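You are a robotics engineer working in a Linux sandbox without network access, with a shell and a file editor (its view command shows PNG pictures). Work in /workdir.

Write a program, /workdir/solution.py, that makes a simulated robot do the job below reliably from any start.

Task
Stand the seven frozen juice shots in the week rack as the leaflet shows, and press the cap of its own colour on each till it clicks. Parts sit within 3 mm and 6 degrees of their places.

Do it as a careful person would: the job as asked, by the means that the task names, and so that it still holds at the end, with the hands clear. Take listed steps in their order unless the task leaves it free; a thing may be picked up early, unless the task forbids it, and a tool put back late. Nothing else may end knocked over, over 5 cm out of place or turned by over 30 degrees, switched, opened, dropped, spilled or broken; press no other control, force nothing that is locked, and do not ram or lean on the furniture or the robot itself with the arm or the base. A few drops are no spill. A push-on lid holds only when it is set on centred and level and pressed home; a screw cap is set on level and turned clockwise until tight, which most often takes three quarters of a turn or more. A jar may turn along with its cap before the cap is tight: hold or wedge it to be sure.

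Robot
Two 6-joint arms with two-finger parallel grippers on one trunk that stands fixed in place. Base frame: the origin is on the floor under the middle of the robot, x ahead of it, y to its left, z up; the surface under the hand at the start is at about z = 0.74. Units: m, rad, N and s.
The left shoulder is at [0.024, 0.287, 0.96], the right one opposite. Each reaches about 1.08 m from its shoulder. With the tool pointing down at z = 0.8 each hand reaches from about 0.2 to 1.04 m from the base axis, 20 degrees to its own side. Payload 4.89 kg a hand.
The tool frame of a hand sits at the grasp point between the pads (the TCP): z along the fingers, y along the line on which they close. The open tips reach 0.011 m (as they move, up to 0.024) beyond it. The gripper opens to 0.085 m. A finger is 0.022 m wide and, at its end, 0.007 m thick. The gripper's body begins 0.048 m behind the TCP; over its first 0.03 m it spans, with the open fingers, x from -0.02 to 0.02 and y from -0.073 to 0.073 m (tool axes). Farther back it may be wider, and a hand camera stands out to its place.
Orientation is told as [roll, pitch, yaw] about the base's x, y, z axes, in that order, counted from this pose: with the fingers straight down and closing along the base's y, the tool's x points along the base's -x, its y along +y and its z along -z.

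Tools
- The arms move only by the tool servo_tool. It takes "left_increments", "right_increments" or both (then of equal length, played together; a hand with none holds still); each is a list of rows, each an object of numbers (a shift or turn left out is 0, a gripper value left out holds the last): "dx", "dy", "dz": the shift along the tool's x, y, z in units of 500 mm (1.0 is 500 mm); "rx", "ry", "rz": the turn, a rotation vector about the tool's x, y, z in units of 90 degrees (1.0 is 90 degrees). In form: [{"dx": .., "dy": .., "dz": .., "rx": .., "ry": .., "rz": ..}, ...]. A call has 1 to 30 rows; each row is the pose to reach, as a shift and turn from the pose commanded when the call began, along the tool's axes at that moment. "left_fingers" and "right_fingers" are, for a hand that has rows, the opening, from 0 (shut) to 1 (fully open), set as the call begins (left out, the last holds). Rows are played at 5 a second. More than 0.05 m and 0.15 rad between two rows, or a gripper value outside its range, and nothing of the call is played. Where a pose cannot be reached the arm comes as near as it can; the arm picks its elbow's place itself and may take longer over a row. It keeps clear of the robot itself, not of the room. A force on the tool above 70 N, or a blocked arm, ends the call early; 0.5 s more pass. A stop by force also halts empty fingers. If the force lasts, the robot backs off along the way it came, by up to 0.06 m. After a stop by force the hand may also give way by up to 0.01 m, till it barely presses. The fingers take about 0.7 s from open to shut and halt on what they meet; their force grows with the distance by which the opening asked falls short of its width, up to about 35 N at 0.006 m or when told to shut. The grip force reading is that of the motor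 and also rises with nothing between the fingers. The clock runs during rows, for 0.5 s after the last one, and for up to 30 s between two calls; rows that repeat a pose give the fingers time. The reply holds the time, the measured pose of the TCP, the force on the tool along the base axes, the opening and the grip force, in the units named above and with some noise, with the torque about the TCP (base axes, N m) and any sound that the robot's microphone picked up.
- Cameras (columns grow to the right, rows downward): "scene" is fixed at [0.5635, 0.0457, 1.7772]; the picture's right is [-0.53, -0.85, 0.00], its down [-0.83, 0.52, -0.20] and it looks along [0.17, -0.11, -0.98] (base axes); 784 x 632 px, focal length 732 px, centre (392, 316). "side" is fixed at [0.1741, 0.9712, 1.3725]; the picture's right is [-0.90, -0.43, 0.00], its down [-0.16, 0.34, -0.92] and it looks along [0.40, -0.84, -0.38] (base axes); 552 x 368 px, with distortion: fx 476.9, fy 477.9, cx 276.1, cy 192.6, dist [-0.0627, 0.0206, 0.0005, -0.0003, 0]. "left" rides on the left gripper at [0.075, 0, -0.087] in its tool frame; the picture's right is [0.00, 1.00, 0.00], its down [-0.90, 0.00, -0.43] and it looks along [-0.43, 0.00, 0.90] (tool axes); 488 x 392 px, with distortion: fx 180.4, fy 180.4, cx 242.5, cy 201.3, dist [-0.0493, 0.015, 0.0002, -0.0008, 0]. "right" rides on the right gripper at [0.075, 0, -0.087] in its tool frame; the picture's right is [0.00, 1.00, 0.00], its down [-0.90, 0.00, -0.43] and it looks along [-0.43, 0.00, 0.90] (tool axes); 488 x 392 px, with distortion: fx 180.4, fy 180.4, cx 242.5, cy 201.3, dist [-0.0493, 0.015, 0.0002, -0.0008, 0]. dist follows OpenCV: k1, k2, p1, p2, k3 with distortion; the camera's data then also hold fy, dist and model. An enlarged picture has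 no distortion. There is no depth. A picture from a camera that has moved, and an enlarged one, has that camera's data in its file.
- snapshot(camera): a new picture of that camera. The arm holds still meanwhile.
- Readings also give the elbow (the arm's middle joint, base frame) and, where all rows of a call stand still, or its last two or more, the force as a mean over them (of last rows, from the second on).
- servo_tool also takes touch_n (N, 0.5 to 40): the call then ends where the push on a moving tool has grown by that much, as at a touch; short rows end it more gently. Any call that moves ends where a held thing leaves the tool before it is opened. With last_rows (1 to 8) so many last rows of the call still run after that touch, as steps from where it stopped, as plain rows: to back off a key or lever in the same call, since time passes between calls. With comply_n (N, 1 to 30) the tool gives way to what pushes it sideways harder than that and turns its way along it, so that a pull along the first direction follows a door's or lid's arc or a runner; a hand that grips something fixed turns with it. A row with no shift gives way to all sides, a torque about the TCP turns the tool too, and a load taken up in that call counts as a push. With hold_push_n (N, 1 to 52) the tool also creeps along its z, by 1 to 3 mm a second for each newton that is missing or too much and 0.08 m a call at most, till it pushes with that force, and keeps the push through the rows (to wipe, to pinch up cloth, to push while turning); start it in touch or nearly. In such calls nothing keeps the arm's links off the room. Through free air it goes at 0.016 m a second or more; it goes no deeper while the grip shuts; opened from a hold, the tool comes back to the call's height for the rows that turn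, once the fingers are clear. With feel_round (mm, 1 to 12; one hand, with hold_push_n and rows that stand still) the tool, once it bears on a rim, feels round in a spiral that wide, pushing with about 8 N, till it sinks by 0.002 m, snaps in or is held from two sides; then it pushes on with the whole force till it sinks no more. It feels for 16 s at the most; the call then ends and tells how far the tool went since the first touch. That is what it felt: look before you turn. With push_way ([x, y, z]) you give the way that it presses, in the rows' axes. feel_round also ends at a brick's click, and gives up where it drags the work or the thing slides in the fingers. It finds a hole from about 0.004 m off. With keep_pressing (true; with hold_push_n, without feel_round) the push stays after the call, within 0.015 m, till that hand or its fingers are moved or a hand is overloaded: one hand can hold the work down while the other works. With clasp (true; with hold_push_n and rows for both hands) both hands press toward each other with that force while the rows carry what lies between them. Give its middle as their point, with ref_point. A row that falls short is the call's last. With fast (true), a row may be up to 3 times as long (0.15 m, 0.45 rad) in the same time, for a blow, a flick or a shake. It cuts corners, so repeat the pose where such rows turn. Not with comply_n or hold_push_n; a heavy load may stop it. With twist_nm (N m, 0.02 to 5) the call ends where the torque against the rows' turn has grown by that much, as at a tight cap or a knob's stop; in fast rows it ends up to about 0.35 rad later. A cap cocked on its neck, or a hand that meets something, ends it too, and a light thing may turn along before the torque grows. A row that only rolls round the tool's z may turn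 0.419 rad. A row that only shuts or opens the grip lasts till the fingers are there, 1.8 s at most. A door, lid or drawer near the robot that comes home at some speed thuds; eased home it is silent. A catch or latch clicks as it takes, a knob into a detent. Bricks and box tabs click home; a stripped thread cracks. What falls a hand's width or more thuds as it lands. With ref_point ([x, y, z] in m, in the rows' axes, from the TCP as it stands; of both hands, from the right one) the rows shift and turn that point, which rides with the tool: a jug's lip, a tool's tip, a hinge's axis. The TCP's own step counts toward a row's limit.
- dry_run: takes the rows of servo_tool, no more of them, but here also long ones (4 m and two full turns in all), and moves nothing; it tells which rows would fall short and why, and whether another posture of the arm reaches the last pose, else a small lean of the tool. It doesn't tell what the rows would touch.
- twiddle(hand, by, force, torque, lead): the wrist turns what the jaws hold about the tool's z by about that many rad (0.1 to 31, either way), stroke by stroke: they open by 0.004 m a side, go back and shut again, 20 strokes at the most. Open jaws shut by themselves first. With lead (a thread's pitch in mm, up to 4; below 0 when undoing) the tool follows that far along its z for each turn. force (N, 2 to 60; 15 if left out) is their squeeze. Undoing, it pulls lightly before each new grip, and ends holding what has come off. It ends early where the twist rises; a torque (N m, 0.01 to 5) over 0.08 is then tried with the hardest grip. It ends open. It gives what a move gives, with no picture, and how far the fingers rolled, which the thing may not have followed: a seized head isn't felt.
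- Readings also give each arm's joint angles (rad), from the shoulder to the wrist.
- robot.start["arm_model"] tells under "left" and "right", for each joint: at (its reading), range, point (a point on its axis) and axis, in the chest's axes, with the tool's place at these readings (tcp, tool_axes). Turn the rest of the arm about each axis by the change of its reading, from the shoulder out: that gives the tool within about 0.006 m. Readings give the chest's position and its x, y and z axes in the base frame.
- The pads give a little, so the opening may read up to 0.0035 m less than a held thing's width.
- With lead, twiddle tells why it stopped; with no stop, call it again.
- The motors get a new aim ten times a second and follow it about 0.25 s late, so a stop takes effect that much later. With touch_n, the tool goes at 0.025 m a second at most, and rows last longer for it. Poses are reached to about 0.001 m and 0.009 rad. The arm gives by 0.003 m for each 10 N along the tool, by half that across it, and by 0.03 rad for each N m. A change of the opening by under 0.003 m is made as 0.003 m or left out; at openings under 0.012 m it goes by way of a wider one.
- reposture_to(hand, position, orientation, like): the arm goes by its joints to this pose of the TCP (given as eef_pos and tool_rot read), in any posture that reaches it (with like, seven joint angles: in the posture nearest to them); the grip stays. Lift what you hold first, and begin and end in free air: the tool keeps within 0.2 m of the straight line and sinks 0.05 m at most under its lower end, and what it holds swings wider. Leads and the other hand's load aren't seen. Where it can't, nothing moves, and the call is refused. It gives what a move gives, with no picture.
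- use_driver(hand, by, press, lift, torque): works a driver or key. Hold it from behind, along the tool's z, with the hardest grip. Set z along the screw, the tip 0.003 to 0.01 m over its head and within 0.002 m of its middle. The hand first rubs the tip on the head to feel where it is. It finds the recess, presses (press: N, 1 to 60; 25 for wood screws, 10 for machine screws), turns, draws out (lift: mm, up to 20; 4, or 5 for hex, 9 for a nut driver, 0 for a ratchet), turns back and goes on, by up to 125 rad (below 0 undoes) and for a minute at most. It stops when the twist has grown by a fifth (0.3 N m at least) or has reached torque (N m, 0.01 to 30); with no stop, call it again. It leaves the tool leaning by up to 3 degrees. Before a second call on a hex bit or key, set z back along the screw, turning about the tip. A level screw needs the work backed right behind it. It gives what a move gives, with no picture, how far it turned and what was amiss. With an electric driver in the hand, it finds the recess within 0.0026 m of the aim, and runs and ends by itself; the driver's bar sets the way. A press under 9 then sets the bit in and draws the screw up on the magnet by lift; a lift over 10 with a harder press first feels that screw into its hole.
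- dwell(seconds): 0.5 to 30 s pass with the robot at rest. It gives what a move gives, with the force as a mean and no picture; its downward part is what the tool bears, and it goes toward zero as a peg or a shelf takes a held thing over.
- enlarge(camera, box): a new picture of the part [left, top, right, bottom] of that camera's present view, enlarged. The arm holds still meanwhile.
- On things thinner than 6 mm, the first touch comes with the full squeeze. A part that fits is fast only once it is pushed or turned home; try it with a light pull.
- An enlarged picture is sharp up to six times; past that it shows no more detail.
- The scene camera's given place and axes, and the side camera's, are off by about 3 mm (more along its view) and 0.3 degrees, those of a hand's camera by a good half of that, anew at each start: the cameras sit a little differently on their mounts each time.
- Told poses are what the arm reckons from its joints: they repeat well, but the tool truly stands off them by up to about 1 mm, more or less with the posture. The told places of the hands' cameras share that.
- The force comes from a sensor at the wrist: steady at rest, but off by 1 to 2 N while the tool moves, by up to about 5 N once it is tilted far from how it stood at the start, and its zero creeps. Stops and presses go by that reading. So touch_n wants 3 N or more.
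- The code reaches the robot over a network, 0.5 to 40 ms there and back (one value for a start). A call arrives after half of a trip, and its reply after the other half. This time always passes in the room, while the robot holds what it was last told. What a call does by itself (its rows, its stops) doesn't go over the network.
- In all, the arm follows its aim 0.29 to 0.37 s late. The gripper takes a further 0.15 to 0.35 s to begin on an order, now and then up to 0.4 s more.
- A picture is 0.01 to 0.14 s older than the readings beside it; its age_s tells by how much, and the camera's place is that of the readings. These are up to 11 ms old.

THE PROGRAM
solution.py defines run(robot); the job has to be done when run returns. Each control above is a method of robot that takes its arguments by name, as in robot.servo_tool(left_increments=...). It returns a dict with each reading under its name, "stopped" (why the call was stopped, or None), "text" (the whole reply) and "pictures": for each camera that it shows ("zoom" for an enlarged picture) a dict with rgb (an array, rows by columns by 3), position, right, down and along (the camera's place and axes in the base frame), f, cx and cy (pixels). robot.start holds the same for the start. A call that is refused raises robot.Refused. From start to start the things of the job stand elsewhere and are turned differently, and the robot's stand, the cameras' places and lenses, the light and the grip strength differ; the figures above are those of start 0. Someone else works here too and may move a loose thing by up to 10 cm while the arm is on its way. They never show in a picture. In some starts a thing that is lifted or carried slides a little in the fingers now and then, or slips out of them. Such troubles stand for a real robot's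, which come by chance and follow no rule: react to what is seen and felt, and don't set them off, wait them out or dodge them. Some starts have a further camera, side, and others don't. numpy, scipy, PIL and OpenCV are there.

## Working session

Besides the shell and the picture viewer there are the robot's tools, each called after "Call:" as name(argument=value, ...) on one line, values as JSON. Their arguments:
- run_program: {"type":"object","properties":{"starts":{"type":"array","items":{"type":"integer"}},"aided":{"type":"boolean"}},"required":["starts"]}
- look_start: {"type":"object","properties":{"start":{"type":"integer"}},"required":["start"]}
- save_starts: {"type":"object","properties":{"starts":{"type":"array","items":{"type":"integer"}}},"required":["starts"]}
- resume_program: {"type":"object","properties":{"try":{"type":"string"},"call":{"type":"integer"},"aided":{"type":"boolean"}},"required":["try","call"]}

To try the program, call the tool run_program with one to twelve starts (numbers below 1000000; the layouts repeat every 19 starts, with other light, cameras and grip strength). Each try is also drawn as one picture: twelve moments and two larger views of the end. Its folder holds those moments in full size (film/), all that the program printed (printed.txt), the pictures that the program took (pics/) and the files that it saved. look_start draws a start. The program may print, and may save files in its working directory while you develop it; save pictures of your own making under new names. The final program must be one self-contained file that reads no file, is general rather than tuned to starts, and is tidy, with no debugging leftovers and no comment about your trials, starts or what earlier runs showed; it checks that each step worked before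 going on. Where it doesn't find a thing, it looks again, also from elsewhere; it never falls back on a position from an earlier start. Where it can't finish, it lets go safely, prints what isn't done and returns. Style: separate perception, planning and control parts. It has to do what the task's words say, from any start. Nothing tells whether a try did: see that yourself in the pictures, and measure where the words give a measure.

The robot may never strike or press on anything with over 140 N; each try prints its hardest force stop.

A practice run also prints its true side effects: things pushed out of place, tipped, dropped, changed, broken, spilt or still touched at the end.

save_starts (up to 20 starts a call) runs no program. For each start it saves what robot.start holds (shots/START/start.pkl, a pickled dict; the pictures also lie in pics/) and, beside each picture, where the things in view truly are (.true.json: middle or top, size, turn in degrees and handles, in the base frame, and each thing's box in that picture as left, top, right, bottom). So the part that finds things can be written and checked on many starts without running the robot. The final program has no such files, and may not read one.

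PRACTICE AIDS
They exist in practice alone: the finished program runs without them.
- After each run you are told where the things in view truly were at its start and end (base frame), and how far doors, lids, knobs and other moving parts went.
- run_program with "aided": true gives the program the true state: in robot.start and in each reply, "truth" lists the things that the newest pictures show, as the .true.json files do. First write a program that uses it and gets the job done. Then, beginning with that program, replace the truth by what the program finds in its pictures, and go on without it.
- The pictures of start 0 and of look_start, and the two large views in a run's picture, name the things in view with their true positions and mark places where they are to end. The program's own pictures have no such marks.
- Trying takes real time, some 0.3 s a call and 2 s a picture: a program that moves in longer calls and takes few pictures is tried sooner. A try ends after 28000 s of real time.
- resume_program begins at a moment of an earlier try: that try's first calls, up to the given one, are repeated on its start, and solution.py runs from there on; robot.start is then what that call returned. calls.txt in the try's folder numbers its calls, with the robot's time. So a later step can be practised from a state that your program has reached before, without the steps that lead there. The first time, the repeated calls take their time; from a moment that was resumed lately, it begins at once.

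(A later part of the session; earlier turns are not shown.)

Call:
run_program(starts=[2014,2015,2016,2017,2018,2019,2020,2021,2022,2023])

```text
start 2014: the program ran to its end; ended at 743 s after 356 calls; force stops 0; side effects: none; picture: runs/038_start2014/film.png
truly, at the start (base frame, m): week rack middle [0.853, -0.083, 0.755], turned -86.0 degrees; ginger shot bottle middle [0.871, 0.202, 0.781], turned -126.0 degrees; kale shot bottle middle [0.556, 0.098, 0.781], turned -90.0 degrees; beet shot bottle middle [0.809, 0.238, 0.781], turned 179.0 degrees; carrot shot bottle middle [0.697, -0.068, 0.781], turned 145.0 degrees; coconut shot bottle middle [0.744, 0.137, 0.781], turned 68.0 degrees; berry shot bottle middle [0.666, -0.004, 0.781], turned -162.0 degrees; melon shot bottle middle [0.918, 0.114, 0.781], turned -171.0 degrees; yellow bottle cap middle [0.819, -0.267, 0.748], turned 35.0 degrees; green bottle cap middle [0.612, -0.176, 0.748], turned 57.0 degrees; purple bottle cap middle [0.733, -0.259, 0.748], turned -4.0 degrees; orange bottle cap middle [0.898, -0.272, 0.748], turned -6.0 degrees; white bottle cap middle [0.538, -0.17, 0.748], turned 129.0 degrees; red bottle cap middle [0.871, -0.327, 0.748], turned -95.0 degrees; pink bottle cap middle [0.733, -0.163, 0.748], turned -74.0 degrees; hopper middle [0.715, 0.39, 0.766], turned -90.0 degrees
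truly, at the end (base frame, m): week rack middle [0.854, -0.082, 0.755], turned -86.0 degrees; ginger shot bottle middle [0.883, 0.011, 0.789], turned -86.0 degrees; kale shot bottle middle [0.887, -0.049, 0.789], turned -86.0 degrees; beet shot bottle middle [0.89, -0.109, 0.789], turned -87.0 degrees; carrot shot bottle middle [0.895, -0.169, 0.789], turned -87.0 degrees; coconut shot bottle middle [0.826, -0.024, 0.789], turned -84.0 degrees; berry shot bottle middle [0.83, -0.083, 0.789], turned -87.0 degrees; melon shot bottle middle [0.835, -0.143, 0.789], turned -86.0 degrees; yellow bottle cap middle [0.883, 0.011, 0.825], turned 35.0 degrees; green bottle cap middle [0.887, -0.049, 0.825], turned 56.0 degrees; purple bottle cap middle [0.89, -0.109, 0.825], turned -5.0 degrees; orange bottle cap middle [0.895, -0.169, 0.825], turned -6.0 degrees; white bottle cap middle [0.826, -0.024, 0.825], turned 133.0 degrees; red bottle cap middle [0.83, -0.083, 0.825], turned -95.0 degrees; pink bottle cap middle [0.835, -0.143, 0.825], turned -75.0 degrees; hopper middle [0.715, 0.39, 0.766], turned -90.0 degrees
white cap: it is not where it should be
All seven shots stand in the rack with their caps on.

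start 2015: the program ran to its end; ended at 723 s after 346 calls; force stops 0; side effects: none; picture: runs/038_start2015/film.png
truly, at the start (base frame, m): week rack middle [0.831, 0.026, 0.755], turned -87.0 degrees; ginger shot bottle middle [0.787, 0.245, 0.781], turned 43.0 degrees; kale shot bottle middle [0.682, 0.211, 0.781], turned 16.0 degrees; beet shot bottle middle [0.684, 0.063, 0.781], turned 137.0 degrees; carrot shot bottle middle [0.695, -0.165, 0.781], turned -163.0 degrees; coconut shot bottle middle [0.612, 0.016, 0.781], turned 61.0 degrees; berry shot bottle middle [0.886, 0.266, 0.781], turned 88.0 degrees; melon shot bottle middle [0.514, 0.155, 0.781], turned 121.0 degrees; yellow bottle cap middle [0.74, -0.232, 0.748], turned 59.0 degrees; green bottle cap middle [0.578, -0.048, 0.748], turned -1.0 degrees; purple bottle cap middle [0.725, -0.008, 0.748], turned -109.0 degrees; orange bottle cap middle [0.866, -0.201, 0.748], turned -18.0 degrees; white bottle cap middle [0.589, -0.203, 0.748], turned -99.0 degrees; red bottle cap middle [0.624, -0.118, 0.748], turned 39.0 degrees; pink bottle cap middle [0.809, -0.182, 0.748], turned 139.0 degrees; hopper middle [0.665, 0.44, 0.766], turned -90.0 degrees
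truly, at the end (base frame, m): week rack middle [0.831, 0.026, 0.755], turned -87.0 degrees; ginger shot bottle middle [0.861, 0.117, 0.789], turned -87.0 degrees; kale shot bottle middle [0.865, 0.057, 0.789], turned -88.0 degrees; beet shot bottle middle [0.868, -0.002, 0.789], turned -88.0 degrees; carrot shot bottle middle [0.871, -0.062, 0.789], turned -87.0 degrees; coconut shot bottle middle [0.805, 0.085, 0.789], turned -87.0 degrees; berry shot bottle middle [0.806, 0.025, 0.789], turned -89.0 degrees; melon shot bottle middle [0.81, -0.034, 0.789], turned -85.0 degrees; yellow bottle cap middle [0.861, 0.117, 0.825], turned 64.0 degrees; green bottle cap middle [0.865, 0.057, 0.825], turned 34.0 degrees; purple bottle cap middle [0.868, -0.002, 0.825], turned -108.0 degrees; orange bottle cap middle [0.871, -0.062, 0.825], turned -18.0 degrees; white bottle cap middle [0.805, 0.085, 0.825], turned -98.0 degrees; red bottle cap middle [0.806, 0.025, 0.825], turned 39.0 degrees; pink bottle cap middle [0.81, -0.034, 0.825], turned 139.0 degrees; hopper middle [0.665, 0.44, 0.766], turned -90.0 degrees
All seven shots stand in the rack with their caps on.

start 2016: the program ran to its end; ended at 748 s after 353 calls; force stops 0; side effects: none; picture: runs/038_start2016/film.png
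truly, at the start (base frame, m): week rack middle [0.825, -0.004, 0.755], turned -84.0 degrees; ginger shot bottle middle [0.931, 0.293, 0.781], turned 133.0 degrees; kale shot bottle middle [0.692, 0.219, 0.781], turned 170.0 degrees; beet shot bottle middle [0.843, 0.243, 0.781], turned -175.0 degrees; carrot shot bottle middle [0.53, 0.094, 0.781], turned 146.0 degrees; coconut shot bottle middle [0.606, 0.114, 0.781], turned -146.0 degrees; berry shot bottle middle [0.592, 0.183, 0.781], turned -63.0 degrees; melon shot bottle middle [0.696, -0.043, 0.781], turned -82.0 degrees; yellow bottle cap middle [0.824, -0.332, 0.748], turned 168.0 degrees; green bottle cap middle [0.57, -0.081, 0.748], turned -166.0 degrees; purple bottle cap middle [0.701, 0.083, 0.748], turned 159.0 degrees; orange bottle cap middle [0.852, -0.19, 0.748], turned -137.0 degrees; white bottle cap middle [0.567, -0.242, 0.748], turned 34.0 degrees; red bottle cap middle [0.713, -0.258, 0.748], turned 156.0 degrees; pink bottle cap middle [0.772, -0.19, 0.748], turned 32.0 degrees; pulp cup middle [0.79, 0.368, 0.793], turned -90.0 degrees
truly, at the end (base frame, m): week rack middle [0.825, -0.004, 0.755], turned -84.0 degrees; ginger shot bottle middle [0.851, 0.09, 0.789], turned -85.0 degrees; kale shot bottle middle [0.857, 0.03, 0.789], turned -85.0 degrees; beet shot bottle middle [0.862, -0.031, 0.789], turned -84.0 degrees; carrot shot bottle middle [0.868, -0.091, 0.789], turned -85.0 degrees; coconut shot bottle middle [0.795, 0.053, 0.789], turned -87.0 degrees; berry shot bottle middle [0.801, -0.008, 0.789], turned -85.0 degrees; melon shot bottle middle [0.807, -0.067, 0.789], turned -84.0 degrees; yellow bottle cap middle [0.851, 0.09, 0.825], turned 168.0 degrees; green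 bottle cap middle [0.857, 0.03, 0.825], turned -167.0 degrees; purple bottle cap middle [0.862, -0.031, 0.825], turned 160.0 degrees; orange bottle cap middle [0.868, -0.091, 0.825], turned -136.0 degrees; white bottle cap middle [0.795, 0.053, 0.825], turned 33.0 degrees; red bottle cap middle [0.801, -0.008, 0.825], turned 155.0 degrees; pink bottle cap middle [0.807, -0.067, 0.825], turned 31.0 degrees; hopper middle [0.665, 0.44, 0.766], turned -90.0 degrees
white bottle: it slipped out of the fingers
red cap: it is not where it should be
All seven shots stand in the rack with their caps on.

start 2017: the program ran to its end; ended at 743 s after 361 calls; force stops 0; side effects: none; picture: runs/038_start2017/film.png
truly, at the start (base frame, m): week rack middle [0.868, -0.09, 0.755], turned -87.0 degrees; ginger shot bottle middle [0.718, -0.125, 0.781], turned 76.0 degrees; kale shot bottle middle [0.629, -0.153, 0.781], turned -110.0 degrees; beet shot bottle middle [0.612, 0.162, 0.781], turned 121.0 degrees; carrot shot bottle middle [0.789, 0.129, 0.781], turned 158.0 degrees; coconut shot bottle middle [0.87, 0.161, 0.781], turned 12.0 degrees; berry shot bottle middle [0.952, 0.209, 0.781], turned -67.0 degrees; melon shot bottle middle [0.576, -0.048, 0.781], turned -89.0 degrees; yellow bottle cap middle [0.73, -0.217, 0.748], turned 18.0 degrees; green bottle cap middle [0.744, -0.361, 0.748], turned 123.0 degrees; purple bottle cap middle [0.711, -0.07, 0.748], turned 6.0 degrees; orange bottle cap middle [0.939, -0.367, 0.748], turned 132.0 degrees; white bottle cap middle [0.731, -0.283, 0.748], turned 109.0 degrees; red bottle cap middle [0.84, -0.403, 0.748], turned 164.0 degrees; pink bottle cap middle [0.841, -0.283, 0.748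], turned 13.0 degrees; hopper middle [0.715, 0.34, 0.766], turned -90.0 degrees
truly, at the end (base frame, m): week rack middle [0.868, -0.09, 0.755], turned -87.0 degrees; ginger shot bottle middle [0.899, 0.002, 0.789], turned -88.0 degrees; kale shot bottle middle [0.902, -0.059, 0.789], turned -88.0 degrees; beet shot bottle middle [0.904, -0.118, 0.789], turned -86.0 degrees; carrot shot bottle middle [0.907, -0.178, 0.789], turned -87.0 degrees; coconut shot bottle middle [0.841, -0.031, 0.789], turned -88.0 degrees; berry shot bottle middle [0.844, -0.09, 0.789], turned -87.0 degrees; melon shot bottle middle [0.847, -0.151, 0.789], turned -86.0 degrees; yellow bottle cap middle [0.899, 0.002, 0.825], turned 18.0 degrees; green bottle cap middle [0.902, -0.059, 0.825], turned 139.0 degrees; purple bottle cap middle [0.904, -0.118, 0.825], turned 5.0 degrees; orange bottle cap middle [0.907, -0.178, 0.825], turned 147.0 degrees; white bottle cap middle [0.841, -0.031, 0.825], turned 109.0 degrees; red bottle cap middle [0.844, -0.09, 0.825], turned -116.0 degrees; pink bottle cap middle [0.847, -0.151, 0.825], turned 13.0 degrees; spout stopper middle [0.695, 0.442, 0.752], turned -90.0 degrees
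All seven shots stand in the rack with their caps on.

start 2018: the program ran to its end; ended at 811 s after 382 calls; force stops 0; side effects: none; picture: runs/038_start2018/film.png
truly, at the start (base frame, m): week rack middle [0.843, 0.013, 0.755], turned -91.0 degrees; ginger shot bottle middle [0.644, 0.123, 0.781], turned 122.0 degrees; kale shot bottle middle [0.7, -0.073, 0.781], turned 110.0 degrees; beet shot bottle middle [0.729, 0.001, 0.781], turned 12.0 degrees; carrot shot bottle middle [0.886, 0.26, 0.781], turned 118.0 degrees; coconut shot bottle middle [0.729, 0.069, 0.781], turned -179.0 degrees; berry shot bottle middle [0.586, 0.252, 0.781], turned 56.0 degrees; melon shot bottle middle [0.98, 0.158, 0.781], turned -18.0 degrees; yellow bottle cap middle [0.84, -0.198, 0.748], turned 107.0 degrees; green bottle cap middle [0.609, -0.119, 0.748], turned 116.0 degrees; purple bottle cap middle [0.81, 0.226, 0.748], turned -78.0 degrees; orange bottle cap middle [0.888, -0.394, 0.748], turned 55.0 degrees; white bottle cap middle [0.698, -0.166, 0.748], turned -51.0 degrees; red bottle cap middle [0.734, -0.236, 0.748], turned 135.0 degrees; pink bottle cap middle [0.73, -0.381, 0.748], turned -46.0 degrees; pulp cup middle [0.84, 0.368, 0.793], turned -90.0 degrees
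truly, at the end (base frame, m): week rack middle [0.844, 0.013, 0.755], turned -91.0 degrees; ginger shot bottle middle [0.88, 0.104, 0.789], turned -91.0 degrees; kale shot bottle middle [0.879, 0.044, 0.789], turned -91.0 degrees; beet shot bottle middle [0.877, -0.017, 0.789], turned -89.0 degrees; carrot shot bottle middle [0.877, -0.076, 0.789], turned -91.0 degrees; coconut shot bottle middle [0.821, 0.074, 0.789], turned -91.0 degrees; berry shot bottle middle [0.821, 0.014, 0.789], turned -89.0 degrees; melon shot bottle middle [0.819, -0.046, 0.789], turned -92.0 degrees; yellow bottle cap middle [0.88, 0.104, 0.825], turned 107.0 degrees; green bottle cap middle [0.879, 0.044, 0.825], turned 115.0 degrees; purple bottle cap middle [0.877, -0.017, 0.825], turned -78.0 degrees; orange bottle cap middle [0.877, -0.076, 0.825], turned 120.0 degrees; white bottle cap middle [0.821, 0.074, 0.825], turned -50.0 degrees; red bottle cap middle [0.821, 0.014, 0.825], turned 135.0 degrees; pink bottle cap middle [0.819, -0.046, 0.825], turned -6.0 degrees; hopper middle [0.715, 0.44, 0.766], turned -90.0 degrees
All seven shots stand in the rack with their caps on.

start 2019: the program ran to its end; ended at 754 s after 368 calls; force stops 0; side effects: none; picture: runs/038_start2019/film.png
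truly, at the start (base frame, m): week rack middle [0.781, -0.029, 0.755], turned -89.0 degrees; ginger shot bottle middle [0.542, -0.081, 0.781], turned 53.0 degrees; kale shot bottle middle [0.472, 0.105, 0.781], turned 86.0 degrees; beet shot bottle middle [0.639, -0.01, 0.781], turned 23.0 degrees; carrot shot bottle middle [0.676, 0.173, 0.781], turned -50.0 degrees; coconut shot bottle middle [0.56, 0.096, 0.781], turned 147.0 degrees; berry shot bottle middle [0.839, 0.282, 0.781], turned 125.0 degrees; melon shot bottle middle [0.587, 0.172, 0.781], turned 73.0 degrees; yellow bottle cap middle [0.622, -0.201, 0.748], turned 92.0 degrees; green bottle cap middle [0.542, -0.364, 0.748], turned -91.0 degrees; purple bottle cap middle [0.69, -0.213, 0.748], turned 116.0 degrees; orange bottle cap middle [0.745, -0.3, 0.748], turned 109.0 degrees; white bottle cap middle [0.743, -0.443, 0.748], turned -146.0 degrees; red bottle cap middle [0.851, -0.378, 0.748], turned 117.0 degrees; pink bottle cap middle [0.663, -0.09, 0.748], turned -127.0 degrees; pulp cup middle [0.74, 0.318, 0.793], turned -90.0 degrees
truly, at the end (base frame, m): week rack middle [0.782, -0.029, 0.755], turned -89.0 degrees; ginger shot bottle middle [0.817, 0.061, 0.789], turned -90.0 degrees; kale shot bottle middle [0.817, 0.003, 0.789], turned -89.0 degrees; beet shot bottle middle [0.818, -0.058, 0.789], turned -88.0 degrees; carrot shot bottle middle [0.818, -0.118, 0.789], turned -89.0 degrees; coconut shot bottle middle [0.757, 0.032, 0.789], turned -90.0 degrees; berry shot bottle middle [0.757, -0.029, 0.789], turned -91.0 degrees; melon shot bottle middle [0.759, -0.088, 0.789], turned -88.0 degrees; yellow bottle cap middle [0.817, 0.061, 0.825], turned 92.0 degrees; green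 bottle cap middle [0.817, 0.003, 0.825], turned -90.0 degrees; purple bottle cap middle [0.818, -0.058, 0.825], turned 117.0 degrees; orange bottle cap middle [0.818, -0.118, 0.825], turned 106.0 degrees; white bottle cap middle [0.757, 0.032, 0.825], turned -47.0 degrees; red bottle cap middle [0.757, -0.029, 0.825], turned 157.0 degrees; pink bottle cap middle [0.759, -0.088, 0.825], turned -127.0 degrees; hopper middle [0.615, 0.39, 0.766], turned -90.0 degrees
orange cap: it is not where it should be
All seven shots stand in the rack with their caps on.

start 2020: the program ran to its end; ended at 822 s after 392 calls; force stops 0; side effects: none; picture: runs/038_start2020/film.png
truly, at the start (base frame, m): week rack middle [0.904, -0.112, 0.755], turned -81.0 degrees; ginger shot bottle middle [0.701, -0.024, 0.781], turned 143.0 degrees; kale shot bottle middle [0.856, 0.223, 0.781], turned 171.0 degrees; beet shot bottle middle [0.913, 0.139, 0.781], turned -42.0 degrees; carrot shot bottle middle [0.997, 0.179, 0.781], turned 158.0 degrees; coconut shot bottle middle [0.664, 0.061, 0.781], turned -152.0 degrees; berry shot bottle middle [0.794, 0.255, 0.781], turned 168.0 degrees; melon shot bottle middle [0.783, 0.197, 0.781], turned 161.0 degrees; yellow bottle cap middle [0.875, -0.387, 0.748], turned -114.0 degrees; green bottle cap middle [0.67, -0.157, 0.748], turned 42.0 degrees; purple bottle cap middle [0.887, -0.3, 0.748], turned 125.0 degrees; orange bottle cap middle [0.748, -0.103, 0.748], turned -177.0 degrees; white bottle cap middle [0.61, -0.162, 0.748], turned 109.0 degrees; red bottle cap middle [0.784, 0.017, 0.748], turned -167.0 degrees; pink bottle cap middle [0.664, -0.095, 0.748], turned 177.0 degrees; hopper middle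 [0.765, 0.39, 0.766], turned -90.0 degrees
truly, at the end (base frame, m): week rack middle [0.904, -0.112, 0.755], turned -81.0 degrees; ginger shot bottle middle [0.925, -0.018, 0.789], turned -82.0 degrees; kale shot bottle middle [0.933, -0.077, 0.789], turned -81.0 degrees; beet shot bottle middle [0.943, -0.138, 0.789], turned -81.0 degrees; carrot shot bottle middle [0.951, -0.196, 0.789], turned -82.0 degrees; coconut shot bottle middle [0.87, -0.056, 0.789], turned -82.0 degrees; berry shot bottle middle [0.879, -0.115, 0.789], turned -82.0 degrees; melon shot bottle middle [0.889, -0.174, 0.789], turned -81.0 degrees; yellow bottle cap middle [0.925, -0.018, 0.825], turned -79.0 degrees; green bottle cap middle [0.933, -0.077, 0.825], turned 27.0 degrees; purple bottle cap middle [0.943, -0.138, 0.825], turned 125.0 degrees; orange bottle cap middle [0.951, -0.196, 0.825], turned -177.0 degrees; white bottle cap middle [0.87, -0.056, 0.825], turned 108.0 degrees; red bottle cap middle [0.879, -0.115, 0.825], turned -167.0 degrees; pink bottle cap middle [0.889, -0.174, 0.825], turned 176.0 degrees; spout stopper middle [0.745, 0.492, 0.752], turned -90.0 degrees
All seven shots stand in the rack with their caps on.

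start 2021: the program ran to its end; ended at 624 s after 310 calls; force stops 0; side effects: none; picture: runs/038_start2021/film.png
truly, at the start (base frame, m): week rack middle [0.762, -0.048, 0.755], turned -91.0 degrees; ginger shot bottle middle [0.623, 0.175, 0.781], turned 28.0 degrees; kale shot bottle middle [0.736, 0.197, 0.781], turned 166.0 degrees; beet shot bottle middle [0.625, 0.043, 0.781], turned -40.0 degrees; carrot shot bottle middle [0.754, 0.121, 0.781], turned -21.0 degrees; coconut shot bottle middle [0.488, 0.114, 0.781], turned -36.0 degrees; berry shot bottle middle [0.753, 0.267, 0.781], turned -123.0 degrees; melon shot bottle middle [0.624, -0.165, 0.781], turned 151.0 degrees; yellow bottle cap middle [0.469, -0.061, 0.748], turned 42.0 degrees; green bottle cap middle [0.8, -0.221, 0.748], turned 138.0 degrees; purple bottle cap middle [0.659, -0.27, 0.748], turned -28.0 degrees; orange bottle cap middle [0.739, -0.31, 0.748], turned -84.0 degrees; white bottle cap middle [0.732, -0.259, 0.748], turned -175.0 degrees; red bottle cap middle [0.556, 0.129, 0.748], turned -33.0 degrees; pink bottle cap middle [0.55, -0.091, 0.748], turned -2.0 degrees; pulp cup middle [0.74, 0.368, 0.793], turned -90.0 degrees
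truly, at the end (base frame, m): week rack middle [0.762, -0.048, 0.755], turned -91.0 degrees; ginger shot bottle middle [0.798, 0.04, 0.789], turned -90.0 degrees; kale shot bottle middle [0.797, -0.018, 0.789], turned -91.0 degrees; beet shot bottle middle [0.796, -0.078, 0.789], turned -91.0 degrees; carrot shot bottle middle [0.796, -0.14, 0.789], turned -90.0 degrees; coconut shot bottle middle [0.738, 0.011, 0.789], turned -89.0 degrees; berry shot bottle middle [0.738, -0.049, 0.789], turned -90.0 degrees; melon shot bottle middle [0.738, -0.108, 0.789], turned -88.0 degrees; yellow bottle cap middle [0.798, 0.04, 0.825], turned 41.0 degrees; green bottle cap middle [0.797, -0.018, 0.825], turned 128.0 degrees; purple bottle cap middle [0.796, -0.078, 0.825], turned -28.0 degrees; orange bottle cap middle [0.796, -0.14, 0.825], turned -118.0 degrees; white bottle cap middle [0.738, 0.011, 0.825], turned -175.0 degrees; red bottle cap middle [0.738, -0.049, 0.825], turned -33.0 degrees; pink bottle cap middle [0.738, -0.108, 0.825], turned -2.0 degrees; hopper middle [0.615, 0.44, 0.766], turned -90.0 degrees
All seven shots stand in the rack with their caps on.

start 2022: the program ran to its end; ended at 692 s after 341 calls; force stops 0; side effects: none; picture: runs/038_start2022/film.png
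truly, at the start (base frame, m): week rack middle [0.782, -0.108, 0.755], turned -87.0 degrees; ginger shot bottle middle [0.92, 0.231, 0.781], turned -154.0 degrees; kale shot bottle middle [0.705, 0.07, 0.781], turned 4.0 degrees; beet shot bottle middle [0.512, 0.029, 0.781], turned 142.0 degrees; carrot shot bottle middle [0.779, 0.223, 0.781], turned -107.0 degrees; coconut shot bottle middle [0.667, -0.202, 0.781], turned 142.0 degrees; berry shot bottle middle [0.476, 0.182, 0.781], turned 47.0 degrees; melon shot bottle middle [0.618, 0.062, 0.781], turned 151.0 degrees; yellow bottle cap middle [0.446, -0.147, 0.748], turned 144.0 degrees; green bottle cap middle [0.898, -0.34, 0.748], turned -169.0 degrees; purple bottle cap middle [0.649, -0.372, 0.748], turned 59.0 degrees; orange bottle cap middle [0.669, -0.319, 0.748], turned 100.0 degrees; white bottle cap middle [0.57, -0.129, 0.748], turned 86.0 degrees; red bottle cap middle [0.53, -0.238, 0.748], turned 149.0 degrees; pink bottle cap middle [0.65, -0.12, 0.748], turned -120.0 degrees; pulp cup middle [0.74, 0.318, 0.793], turned -90.0 degrees
truly, at the end (base frame, m): week rack middle [0.782, -0.108, 0.755], turned -87.0 degrees; ginger shot bottle middle [0.813, -0.016, 0.789], turned -87.0 degrees; kale shot bottle middle [0.817, -0.076, 0.789], turned -86.0 degrees; beet shot bottle middle [0.82, -0.135, 0.789], turned -86.0 degrees; carrot shot bottle middle [0.823, -0.195, 0.789], turned -87.0 degrees; coconut shot bottle middle [0.755, -0.049, 0.789], turned -87.0 degrees; berry shot bottle middle [0.758, -0.11, 0.789], turned -87.0 degrees; melon shot bottle middle [0.761, -0.169, 0.789], turned -86.0 degrees; yellow bottle cap middle [0.813, -0.016, 0.825], turned 144.0 degrees; green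 bottle cap middle [0.817, -0.076, 0.825], turned -94.0 degrees; purple bottle cap middle [0.82, -0.135, 0.825], turned 59.0 degrees; orange bottle cap middle [0.823, -0.195, 0.825], turned 99.0 degrees; white bottle cap middle [0.755, -0.049, 0.825], turned 86.0 degrees; red bottle cap middle [0.758, -0.11, 0.825], turned 149.0 degrees; pink bottle cap middle [0.761, -0.169, 0.825], turned -120.0 degrees; hopper middle [0.615, 0.39, 0.766], turned -90.0 degrees
All seven shots stand in the rack with their caps on.

start 2023: the program ran to its end; ended at 765 s after 375 calls; force stops 0; side effects: none; picture: runs/038_start2023/film.png
truly, at the start (base frame, m): week rack middle [0.823, -0.018, 0.755], turned -88.0 degrees; ginger shot bottle middle [0.776, 0.299, 0.781], turned 101.0 degrees; kale shot bottle middle [0.605, -0.287, 0.781], turned -32.0 degrees; beet shot bottle middle [0.614, 0.281, 0.781], turned 71.0 degrees; carrot shot bottle middle [0.616, -0.064, 0.781], turned 40.0 degrees; coconut shot bottle middle [0.688, 0.224, 0.781], turned 22.0 degrees; berry shot bottle middle [0.75, 0.163, 0.781], turned 156.0 degrees; melon shot bottle middle [0.664, 0.037, 0.781], turned 146.0 degrees; yellow bottle cap middle [0.846, -0.366, 0.748], turned 76.0 degrees; green bottle cap middle [0.59, 0.064, 0.748], turned 5.0 degrees; purple bottle cap middle [0.668, 0.15, 0.748], turned -12.0 degrees; orange bottle cap middle [0.758, -0.231, 0.748], turned 5.0 degrees; white bottle cap middle [0.731, -0.32, 0.748], turned -108.0 degrees; red bottle cap middle [0.642, -0.132, 0.748], turned -2.0 degrees; pink bottle cap middle [0.7, -0.122, 0.748], turned -50.0 degrees; hopper middle [0.665, 0.44, 0.766], turned -90.0 degrees
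truly, at the end (base frame, m): week rack middle [0.823, -0.019, 0.755], turned -88.0 degrees; ginger shot bottle middle [0.854, 0.072, 0.789], turned -87.0 degrees; kale shot bottle middle [0.856, 0.012, 0.789], turned -89.0 degrees; beet shot bottle middle [0.859, -0.048, 0.789], turned -87.0 degrees; carrot shot bottle middle [0.86, -0.108, 0.789], turned -89.0 degrees; coconut shot bottle middle [0.797, 0.04, 0.789], turned -88.0 degrees; berry shot bottle middle [0.798, -0.02, 0.789], turned -88.0 degrees; melon shot bottle middle [0.8, -0.08, 0.789], turned -89.0 degrees; yellow bottle cap middle [0.854, 0.072, 0.825], turned 105.0 degrees; green bottle cap middle [0.856, 0.012, 0.825], turned 5.0 degrees; purple bottle cap middle [0.859, -0.048, 0.825], turned -12.0 degrees; orange bottle cap middle [0.86, -0.108, 0.825], turned 5.0 degrees; white bottle cap middle [0.797, 0.04, 0.825], turned -105.0 degrees; red bottle cap middle [0.798, -0.02, 0.825], turned -2.0 degrees; pink bottle cap middle [0.8, -0.08, 0.825], turned -51.0 degrees; hopper middle [0.665, 0.44, 0.766], turned -90.0 degrees
All seven shots stand in the rack with their caps on.
```

Call:
run_program(starts=[2024,2025,2026,2027,2028,2029,2030,2031,2032])

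```text
start 2024: the program ran to its end; ended at 801 s after 390 calls; force stops 0; side effects: none; picture: runs/039_start2024/film.png
truly, at the start (base frame, m): week rack middle [0.803, -0.076, 0.755], turned -82.0 degrees; ginger shot bottle middle [0.608, -0.134, 0.781], turned 29.0 degrees; kale shot bottle middle [0.556, -0.043, 0.781], turned 108.0 degrees; beet shot bottle middle [0.73, 0.096, 0.781], turned -169.0 degrees; carrot shot bottle middle [0.759, 0.18, 0.781], turned -99.0 degrees; coconut shot bottle middle [0.583, 0.152, 0.781], turned -147.0 degrees; berry shot bottle middle [0.624, -0.062, 0.781], turned 90.0 degrees; melon shot bottle middle [0.676, -0.001, 0.781], turned -163.0 degrees; yellow bottle cap middle [0.678, -0.431, 0.748], turned -173.0 degrees; green bottle cap middle [0.718, -0.31, 0.748], turned -113.0 degrees; purple bottle cap middle [0.688, -0.368, 0.748], turned -58.0 degrees; orange bottle cap middle [0.533, -0.176, 0.748], turned -22.0 degrees; white bottle cap middle [0.792, -0.263, 0.748], turned -71.0 degrees; red bottle cap middle [0.827, -0.384, 0.748], turned 7.0 degrees; pink bottle cap middle [0.682, -0.201, 0.748], turned 135.0 degrees; pulp cup middle [0.79, 0.318, 0.793], turned -90.0 degrees
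truly, at the end (base frame, m): week rack middle [0.803, -0.076, 0.755], turned -82.0 degrees; ginger shot bottle middle [0.824, 0.017, 0.789], turned -81.0 degrees; kale shot bottle middle [0.833, -0.041, 0.789], turned -83.0 degrees; beet shot bottle middle [0.841, -0.101, 0.789], turned -81.0 degrees; carrot shot bottle middle [0.849, -0.159, 0.789], turned -82.0 degrees; coconut shot bottle middle [0.77, -0.02, 0.789], turned -84.0 degrees; berry shot bottle middle [0.778, -0.078, 0.789], turned -81.0 degrees; melon shot bottle middle [0.788, -0.138, 0.789], turned -82.0 degrees; yellow bottle cap middle [0.824, 0.017, 0.825], turned -94.0 degrees; green bottle cap middle [0.833, -0.041, 0.825], turned -113.0 degrees; purple bottle cap middle [0.841, -0.101, 0.825], turned -58.0 degrees; orange bottle cap middle [0.849, -0.159, 0.825], turned -22.0 degrees; white bottle cap middle [0.77, -0.02, 0.825], turned -71.0 degrees; red bottle cap middle [0.778, -0.078, 0.825], turned 55.0 degrees; pink bottle cap middle [0.788, -0.138, 0.825], turned 135.0 degrees; hopper middle [0.665, 0.39, 0.766], turned -90.0 degrees
white bottle: it slipped out of the fingers
white bottle: it slipped out of the fingers
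All seven shots stand in the rack with their caps on.

start 2025: the program ran to its end; ended at 885 s after 420 calls; force stops 0; side effects: none; picture: runs/039_start2025/film.png
truly, at the start (base frame, m): week rack middle [0.853, -0.021, 0.755], turned -96.0 degrees; ginger shot bottle middle [0.619, -0.047, 0.781], turned 57.0 degrees; kale shot bottle middle [0.974, 0.342, 0.781], turned 18.0 degrees; beet shot bottle middle [1.03, 0.24, 0.781], turned -20.0 degrees; carrot shot bottle middle [0.717, 0.039, 0.781], turned 124.0 degrees; coconut shot bottle middle [0.928, 0.249, 0.781], turned -152.0 degrees; berry shot bottle middle [0.653, 0.192, 0.781], turned 20.0 degrees; melon shot bottle middle [0.71, 0.18, 0.781], turned -91.0 degrees; yellow bottle cap middle [0.722, -0.223, 0.748], turned -159.0 degrees; green bottle cap middle [0.722, -0.096, 0.748], turned -79.0 degrees; purple bottle cap middle [0.697, -0.158, 0.748], turned -10.0 degrees; orange bottle cap middle [0.873, -0.206, 0.748], turned -80.0 degrees; white bottle cap middle [0.667, -0.233, 0.748], turned -50.0 degrees; red bottle cap middle [0.746, -0.282, 0.748], turned 157.0 degrees; pink bottle cap middle [0.955, -0.31, 0.748], turned -103.0 degrees; hopper middle [0.715, 0.44, 0.766], turned -90.0 degrees
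truly, at the end (base frame, m): week rack middle [0.854, -0.021, 0.755], turned -97.0 degrees; ginger shot bottle middle [0.899, 0.063, 0.789], turned -96.0 degrees; kale shot bottle middle [0.892, 0.003, 0.789], turned -100.0 degrees; beet shot bottle middle [0.886, -0.056, 0.789], turned -97.0 degrees; carrot shot bottle middle [0.879, -0.114, 0.789], turned -97.0 degrees; coconut shot bottle middle [0.838, 0.04, 0.789], turned -96.0 degrees; berry shot bottle middle [0.83, -0.018, 0.789], turned -97.0 degrees; melon shot bottle middle [0.824, -0.078, 0.789], turned -95.0 degrees; yellow bottle cap middle [0.899, 0.063, 0.825], turned -159.0 degrees; green bottle cap middle [0.892, 0.003, 0.825], turned -69.0 degrees; purple bottle cap middle [0.886, -0.056, 0.825], turned -9.0 degrees; orange bottle cap middle [0.879, -0.114, 0.825], turned -80.0 degrees; white bottle cap middle [0.838, 0.04, 0.825], turned -50.0 degrees; red bottle cap middle [0.83, -0.018, 0.825], turned 157.0 degrees; pink bottle cap middle [0.824, -0.078, 0.825], turned -103.0 degrees; hopper middle [0.715, 0.44, 0.766], turned -90.0 degrees
green cap: it slipped out of the fingers
All seven shots stand in the rack with their caps on.

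start 2026: the program ran to its end; ended at 726 s after 343 calls; force stops 0; side effects: none; picture: runs/039_start2026/film.png
truly, at the start (base frame, m): week rack middle [0.836, -0.017, 0.755], turned -92.0 degrees; ginger shot bottle middle [0.587, 0.176, 0.781], turned 56.0 degrees; kale shot bottle middle [0.684, 0.136, 0.781], turned 16.0 degrees; beet shot bottle middle [0.843, 0.144, 0.781], turned 175.0 degrees; carrot shot bottle middle [0.553, 0.043, 0.781], turned -62.0 degrees; coconut shot bottle middle [0.608, -0.03, 0.781], turned -83.0 degrees; berry shot bottle middle [0.631, 0.309, 0.781], turned 108.0 degrees; melon shot bottle middle [0.774, 0.18, 0.781], turned 114.0 degrees; yellow bottle cap middle [0.835, -0.315, 0.748], turned -62.0 degrees; green bottle cap middle [0.653, -0.114, 0.748], turned -30.0 degrees; purple bottle cap middle [0.711, 0.221, 0.748], turned -25.0 degrees; orange bottle cap middle [0.949, -0.278, 0.748], turned -175.0 degrees; white bottle cap middle [0.694, 0.073, 0.748], turned -86.0 degrees; red bottle cap middle [0.732, -0.314, 0.748], turned 131.0 degrees; pink bottle cap middle [0.881, -0.195, 0.748], turned 41.0 degrees; hopper middle [0.715, 0.44, 0.766], turned -90.0 degrees
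truly, at the end (base frame, m): week rack middle [0.836, -0.018, 0.755], turned -92.0 degrees; ginger shot bottle middle [0.874, 0.07, 0.789], turned -91.0 degrees; kale shot bottle middle [0.872, 0.011, 0.789], turned -92.0 degrees; beet shot bottle middle [0.871, -0.049, 0.789], turned -91.0 degrees; carrot shot bottle middle [0.868, -0.11, 0.789], turned -92.0 degrees; coconut shot bottle middle [0.815, 0.043, 0.789], turned -93.0 degrees; berry shot bottle middle [0.811, -0.018, 0.789], turned -94.0 degrees; melon shot bottle middle [0.81, -0.077, 0.789], turned -93.0 degrees; yellow bottle cap middle [0.874, 0.07, 0.825], turned -62.0 degrees; green bottle cap middle [0.872, 0.011, 0.825], turned -30.0 degrees; purple bottle cap middle [0.871, -0.049, 0.825], turned -25.0 degrees; orange bottle cap middle [0.868, -0.11, 0.825], turned -175.0 degrees; white bottle cap middle [0.815, 0.043, 0.825], turned -86.0 degrees; red bottle cap middle [0.811, -0.018, 0.825], turned 131.0 degrees; pink bottle cap middle [0.81, -0.077, 0.825], turned 41.0 degrees; hopper middle [0.715, 0.44, 0.766], turned -90.0 degrees
All seven shots stand in the rack with their caps on.

start 2027: the program ran to its end; ended at 749 s after 355 calls; force stops 0; side effects: none; picture: runs/039_start2027/film.png
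truly, at the start (base frame, m): week rack middle [0.788, -0.029, 0.755], turned -83.0 degrees; ginger shot bottle middle [0.596, 0.074, 0.781], turned 29.0 degrees; kale shot bottle middle [0.656, -0.053, 0.781], turned 53.0 degrees; beet shot bottle middle [0.88, 0.234, 0.781], turned -172.0 degrees; carrot shot bottle middle [0.49, 0.04, 0.781], turned -128.0 degrees; coconut shot bottle middle [0.574, -0.085, 0.781], turned -106.0 degrees; berry shot bottle middle [0.598, 0.19, 0.781], turned 104.0 degrees; melon shot bottle middle [0.659, 0.147, 0.781], turned -76.0 degrees; yellow bottle cap middle [0.932, -0.291, 0.748], turned -175.0 degrees; green bottle cap middle [0.672, 0.021, 0.748], turned -88.0 degrees; purple bottle cap middle [0.834, -0.365, 0.748], turned -2.0 degrees; orange bottle cap middle [0.614, -0.163, 0.748], turned -178.0 degrees; white bottle cap middle [0.589, -0.27, 0.748], turned -34.0 degrees; red bottle cap middle [0.799, -0.25, 0.748], turned -37.0 degrees; pink bottle cap middle [0.753, -0.379, 0.748], turned 106.0 degrees; hopper middle [0.665, 0.44, 0.766], turned -90.0 degrees
truly, at the end (base frame, m): week rack middle [0.789, -0.029, 0.755], turned -84.0 degrees; ginger shot bottle middle [0.814, 0.064, 0.789], turned -83.0 degrees; kale shot bottle middle [0.82, 0.005, 0.789], turned -83.0 degrees; beet shot bottle middle [0.827, -0.055, 0.789], turned -82.0 degrees; carrot shot bottle middle [0.834, -0.114, 0.789], turned -83.0 degrees; coconut shot bottle middle [0.759, 0.028, 0.789], turned -85.0 degrees; berry shot bottle middle [0.766, -0.031, 0.789], turned -83.0 degrees; melon shot bottle middle [0.772, -0.09, 0.789], turned -83.0 degrees; yellow bottle cap middle [0.814, 0.064, 0.825], turned -175.0 degrees; green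 bottle cap middle [0.82, 0.005, 0.825], turned -90.0 degrees; purple bottle cap middle [0.827, -0.055, 0.825], turned -2.0 degrees; orange bottle cap middle [0.834, -0.114, 0.825], turned -168.0 degrees; white bottle cap middle [0.759, 0.028, 0.825], turned -37.0 degrees; red bottle cap middle [0.766, -0.031, 0.825], turned -33.0 degrees; pink bottle cap middle [0.772, -0.09, 0.825], turned 141.0 degrees; hopper middle [0.665, 0.44, 0.766], turned -90.0 degrees
white cap: it slipped out of the fingers
All seven shots stand in the rack with their caps on.

start 2028: the program ran to its end; ended at 697 s after 356 calls; force stops 0; side effects: none; picture: runs/039_start2028/film.png
truly, at the start (base frame, m): week rack middle [0.757, -0.045, 0.755], turned -96.0 degrees; ginger shot bottle middle [0.57, 0.268, 0.781], turned -142.0 degrees; kale shot bottle middle [0.74, 0.185, 0.781], turned 156.0 degrees; beet shot bottle middle [0.582, 0.33, 0.781], turned 163.0 degrees; carrot shot bottle middle [0.807, 0.193, 0.781], turned -100.0 degrees; coconut shot bottle middle [0.58, 0.101, 0.781], turned 152.0 degrees; berry shot bottle middle [0.602, 0.175, 0.781], turned -74.0 degrees; melon shot bottle middle [0.633, 0.028, 0.781], turned 108.0 degrees; yellow bottle cap middle [0.783, -0.314, 0.748], turned 172.0 degrees; green bottle cap middle [0.539, -0.097, 0.748], turned -59.0 degrees; purple bottle cap middle [0.771, -0.227, 0.748], turned 10.0 degrees; orange bottle cap middle [0.642, -0.234, 0.748], turned 154.0 degrees; white bottle cap middle [0.478, -0.154, 0.748], turned -90.0 degrees; red bottle cap middle [0.626, -0.045, 0.748], turned -153.0 degrees; pink bottle cap middle [0.687, -0.338, 0.748], turned -87.0 degrees; pulp cup middle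 [0.74, 0.368, 0.793], turned -90.0 degrees
truly, at the end (base frame, m): week rack middle [0.758, -0.045, 0.755], turned -96.0 degrees; ginger shot bottle middle [0.801, 0.041, 0.789], turned -96.0 degrees; kale shot bottle middle [0.794, -0.019, 0.789], turned -97.0 degrees; beet shot bottle middle [0.788, -0.079, 0.789], turned -97.0 degrees; carrot shot bottle middle [0.782, -0.139, 0.789], turned -97.0 degrees; coconut shot bottle middle [0.74, 0.016, 0.789], turned -96.0 degrees; berry shot bottle middle [0.733, -0.043, 0.789], turned -95.0 degrees; melon shot bottle middle [0.727, -0.102, 0.789], turned -94.0 degrees; yellow bottle cap middle [0.801, 0.041, 0.825], turned 172.0 degrees; green bottle cap middle [0.794, -0.019, 0.825], turned -58.0 degrees; purple bottle cap middle [0.788, -0.079, 0.825], turned 10.0 degrees; orange bottle cap middle [0.782, -0.139, 0.825], turned 153.0 degrees; white bottle cap middle [0.74, 0.016, 0.825], turned -90.0 degrees; red bottle cap middle [0.733, -0.043, 0.825], turned -153.0 degrees; pink bottle cap middle [0.727, -0.102, 0.825], turned -82.0 degrees; hopper middle [0.615, 0.44, 0.766], turned -90.0 degrees
All seven shots stand in the rack with their caps on.

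start 2029: the program ran to its end; ended at 736 s after 350 calls; force stops 0; side effects: none; picture: runs/039_start2029/film.png
truly, at the start (base frame, m): week rack middle [0.716, -0.107, 0.755], turned 92.0 degrees; ginger shot bottle middle [0.688, 0.127, 0.781], turned 86.0 degrees; kale shot bottle middle [0.575, 0.011, 0.781], turned -124.0 degrees; beet shot bottle middle [0.705, 0.214, 0.781], turned -133.0 degrees; carrot shot bottle middle [0.58, -0.076, 0.781], turned 130.0 degrees; coconut shot bottle middle [0.515, 0.14, 0.781], turned -3.0 degrees; berry shot bottle middle [0.884, 0.225, 0.781], turned -135.0 degrees; melon shot bottle middle [0.635, 0.213, 0.781], turned -55.0 degrees; yellow bottle cap middle [0.692, -0.296, 0.748], turned -139.0 degrees; green bottle cap middle [0.445, -0.272, 0.748], turned 146.0 degrees; purple bottle cap middle [0.516, -0.223, 0.748], turned 113.0 degrees; orange bottle cap middle [0.635, -0.436, 0.748], turned -4.0 degrees; white bottle cap middle [0.548, -0.152, 0.748], turned 63.0 degrees; red bottle cap middle [0.504, -0.082, 0.748], turned -171.0 degrees; pink bottle cap middle [0.603, -0.313, 0.748], turned 25.0 degrees; pulp cup middle [0.69, 0.318, 0.793], turned -90.0 degrees
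truly, at the end (base frame, m): week rack middle [0.717, -0.107, 0.755], turned 92.0 degrees; ginger shot bottle middle [0.685, -0.198, 0.789], turned 92.0 degrees; kale shot bottle middle [0.683, -0.138, 0.789], turned 93.0 degrees; beet shot bottle middle [0.68, -0.078, 0.789], turned 93.0 degrees; carrot shot bottle middle [0.678, -0.017, 0.789], turned 91.0 degrees; coconut shot bottle middle [0.744, -0.166, 0.789], turned 89.0 degrees; berry shot bottle middle [0.74, -0.106, 0.789], turned 92.0 degrees; melon shot bottle middle [0.739, -0.045, 0.789], turned 90.0 degrees; yellow bottle cap middle [0.685, -0.198, 0.825], turned -139.0 degrees; green bottle cap middle [0.683, -0.138, 0.825], turned 146.0 degrees; purple bottle cap middle [0.68, -0.078, 0.825], turned 113.0 degrees; orange bottle cap middle [0.678, -0.017, 0.825], turned 81.0 degrees; white bottle cap middle [0.744, -0.166, 0.825], turned 63.0 degrees; red bottle cap middle [0.74, -0.106, 0.825], turned -171.0 degrees; pink bottle cap middle [0.739, -0.045, 0.825], turned 25.0 degrees; hopper middle [0.565, 0.39, 0.766], turned -90.0 degrees
All seven shots stand in the rack with their caps on.

start 2030: the program ran to its end; ended at 754 s after 350 calls; force stops 0; side effects: none; picture: runs/039_start2030/film.png
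truly, at the start (base frame, m): week rack middle [0.832, -0.016, 0.755], turned -92.0 degrees; ginger shot bottle middle [0.638, 0.039, 0.781], turned 73.0 degrees; kale shot bottle middle [0.49, 0.187, 0.781], turned 101.0 degrees; beet shot bottle middle [0.777, 0.145, 0.781], turned 94.0 degrees; carrot shot bottle middle [0.557, 0.035, 0.781], turned -26.0 degrees; coconut shot bottle middle [0.846, 0.207, 0.781], turned 105.0 degrees; berry shot bottle middle [0.947, 0.248, 0.781], turned -49.0 degrees; melon shot bottle middle [0.631, 0.182, 0.781], turned 158.0 degrees; yellow bottle cap middle [0.857, -0.183, 0.748], turned 29.0 degrees; green bottle cap middle [0.68, -0.229, 0.748], turned 48.0 degrees; purple bottle cap middle [0.599, -0.329, 0.748], turned 28.0 degrees; orange bottle cap middle [0.665, -0.133, 0.748], turned -159.0 degrees; white bottle cap middle [0.611, -0.213, 0.748], turned 13.0 degrees; red bottle cap middle [0.733, -0.085, 0.748], turned -89.0 degrees; pink bottle cap middle [0.783, -0.188, 0.748], turned -160.0 degrees; hopper middle [0.665, 0.44, 0.766], turned -90.0 degrees
truly, at the end (base frame, m): week rack middle [0.832, -0.017, 0.755], turned -92.0 degrees; ginger shot bottle middle [0.87, 0.071, 0.789], turned -92.0 degrees; kale shot bottle middle [0.867, 0.011, 0.789], turned -93.0 degrees; beet shot bottle middle [0.867, -0.049, 0.789], turned -92.0 degrees; carrot shot bottle middle [0.864, -0.108, 0.789], turned -92.0 degrees; coconut shot bottle middle [0.811, 0.044, 0.789], turned -92.0 degrees; berry shot bottle middle [0.809, -0.017, 0.789], turned -92.0 degrees; melon shot bottle middle [0.806, -0.076, 0.789], turned -93.0 degrees; yellow bottle cap middle [0.87, 0.071, 0.825], turned -21.0 degrees; green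 bottle cap middle [0.867, 0.011, 0.825], turned 48.0 degrees; purple bottle cap middle [0.867, -0.049, 0.825], turned 28.0 degrees; orange bottle cap middle [0.864, -0.108, 0.825], turned -162.0 degrees; white bottle cap middle [0.811, 0.044, 0.825], turned 13.0 degrees; red bottle cap middle [0.809, -0.017, 0.825], turned -74.0 degrees; pink bottle cap middle [0.806, -0.076, 0.825], turned -174.0 degrees; hopper middle [0.665, 0.44, 0.766], turned -90.0 degrees
orange cap: it is not where it should be
All seven shots stand in the rack with their caps on.

start 2031: the program ran to its end; ended at 732 s after 346 calls; force stops 0; side effects: none; picture: runs/039_start2031/film.png
truly, at the start (base frame, m): week rack middle [0.81, -0.02, 0.755], turned -90.0 degrees; ginger shot bottle middle [0.805, 0.214, 0.781], turned 93.0 degrees; kale shot bottle middle [0.839, -0.225, 0.781], turned 139.0 degrees; beet shot bottle middle [0.851, 0.155, 0.781], turned 6.0 degrees; carrot shot bottle middle [0.68, 0.207, 0.781], turned -93.0 degrees; coconut shot bottle middle [0.571, 0.047, 0.781], turned -64.0 degrees; berry shot bottle middle [0.718, 0.295, 0.781], turned 76.0 degrees; melon shot bottle middle [0.635, 0.082, 0.781], turned 74.0 degrees; yellow bottle cap middle [0.668, -0.004, 0.748], turned -143.0 degrees; green bottle cap middle [0.601, -0.06, 0.748], turned -161.0 degrees; purple bottle cap middle [0.792, -0.325, 0.748], turned 23.0 degrees; orange bottle cap middle [0.717, -0.194, 0.748], turned -22.0 degrees; white bottle cap middle [0.706, -0.128, 0.748], turned 52.0 degrees; red bottle cap middle [0.698, 0.074, 0.748], turned 71.0 degrees; pink bottle cap middle [0.618, -0.276, 0.748], turned -37.0 degrees; pulp cup middle [0.79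, 0.368, 0.793], turned -90.0 degrees
truly, at the end (base frame, m): week rack middle [0.81, -0.02, 0.755], turned -90.0 degrees; ginger shot bottle middle [0.845, 0.071, 0.789], turned -91.0 degrees; kale shot bottle middle [0.844, 0.01, 0.789], turned -90.0 degrees; beet shot bottle middle [0.845, -0.049, 0.789], turned -90.0 degrees; carrot shot bottle middle [0.845, -0.11, 0.789], turned -90.0 degrees; coconut shot bottle middle [0.786, 0.04, 0.789], turned -93.0 degrees; berry shot bottle middle [0.786, -0.019, 0.789], turned -90.0 degrees; melon shot bottle middle [0.786, -0.081, 0.789], turned -92.0 degrees; yellow bottle cap middle [0.845, 0.071, 0.825], turned -143.0 degrees; green bottle cap middle [0.844, 0.01, 0.825], turned -164.0 degrees; purple bottle cap middle [0.845, -0.049, 0.825], turned 23.0 degrees; orange bottle cap middle [0.845, -0.11, 0.825], turned -32.0 degrees; white bottle cap middle [0.786, 0.04, 0.825], turned 52.0 degrees; red bottle cap middle [0.786, -0.019, 0.825], turned 71.0 degrees; pink bottle cap middle [0.786, -0.081, 0.825], turned -36.0 degrees; hopper middle [0.665, 0.44, 0.766], turned -90.0 degrees
green cap: it is not where it should be
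All seven shots stand in the rack with their caps on.

start 2032: the program ran to its end; ended at 868 s after 404 calls; force stops 0; side effects: none; picture: runs/039_start2032/film.png
truly, at the start (base frame, m): week rack middle [0.783, -0.02, 0.755], turned -93.0 degrees; ginger shot bottle middle [0.45, 0.055, 0.781], turned -12.0 degrees; kale shot bottle middle [0.617, -0.25, 0.781], turned 17.0 degrees; beet shot bottle middle [0.937, 0.244, 0.781], turned 104.0 degrees; carrot shot bottle middle [0.689, 0.274, 0.781], turned -96.0 degrees; coconut shot bottle middle [0.576, 0.159, 0.781], turned 89.0 degrees; berry shot bottle middle [0.797, 0.201, 0.781], turned 165.0 degrees; melon shot bottle middle [0.587, 0.29, 0.781], turned 125.0 degrees; yellow bottle cap middle [0.725, -0.354, 0.748], turned -141.0 degrees; green bottle cap middle [0.688, -0.202, 0.748], turned 38.0 degrees; purple bottle cap middle [0.612, 0.044, 0.748], turned 19.0 degrees; orange bottle cap middle [0.501, -0.017, 0.748], turned -175.0 degrees; white bottle cap middle [0.501, -0.216, 0.748], turned 0.0 degrees; red bottle cap middle [0.665, -0.073, 0.748], turned 167.0 degrees; pink bottle cap middle [0.763, -0.246, 0.748], turned -77.0 degrees; pulp cup middle [0.74, 0.368, 0.793], turned -90.0 degrees
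truly, at the end (base frame, m): week rack middle [0.783, -0.02, 0.755], turned -93.0 degrees; ginger shot bottle middle [0.824, 0.068, 0.789], turned -96.0 degrees; kale shot bottle middle [0.82, 0.008, 0.789], turned -93.0 degrees; beet shot bottle middle [0.816, -0.052, 0.789], turned -93.0 degrees; carrot shot bottle middle [0.813, -0.112, 0.789], turned -94.0 degrees; coconut shot bottle middle [0.763, 0.041, 0.789], turned -95.0 degrees; berry shot bottle middle [0.759, -0.019, 0.789], turned -92.0 degrees; melon shot bottle middle [0.757, -0.079, 0.789], turned -95.0 degrees; yellow bottle cap middle [0.824, 0.068, 0.825], turned -131.0 degrees; green bottle cap middle [0.82, 0.008, 0.825], turned 38.0 degrees; purple bottle cap middle [0.816, -0.052, 0.825], turned 16.0 degrees; orange bottle cap middle [0.813, -0.112, 0.825], turned -175.0 degrees; white bottle cap middle [0.763, 0.041, 0.825], turned 1.0 degrees; red bottle cap middle [0.759, -0.019, 0.825], turned 167.0 degrees; pink bottle cap middle [0.757, -0.079, 0.825], turned -78.0 degrees; hopper middle [0.615, 0.44, 0.766], turned -90.0 degrees
yellow bottle: it slipped out of the fingers
purple cap: it is not where it should be
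All seven shots stand in the rack with their caps on.
```

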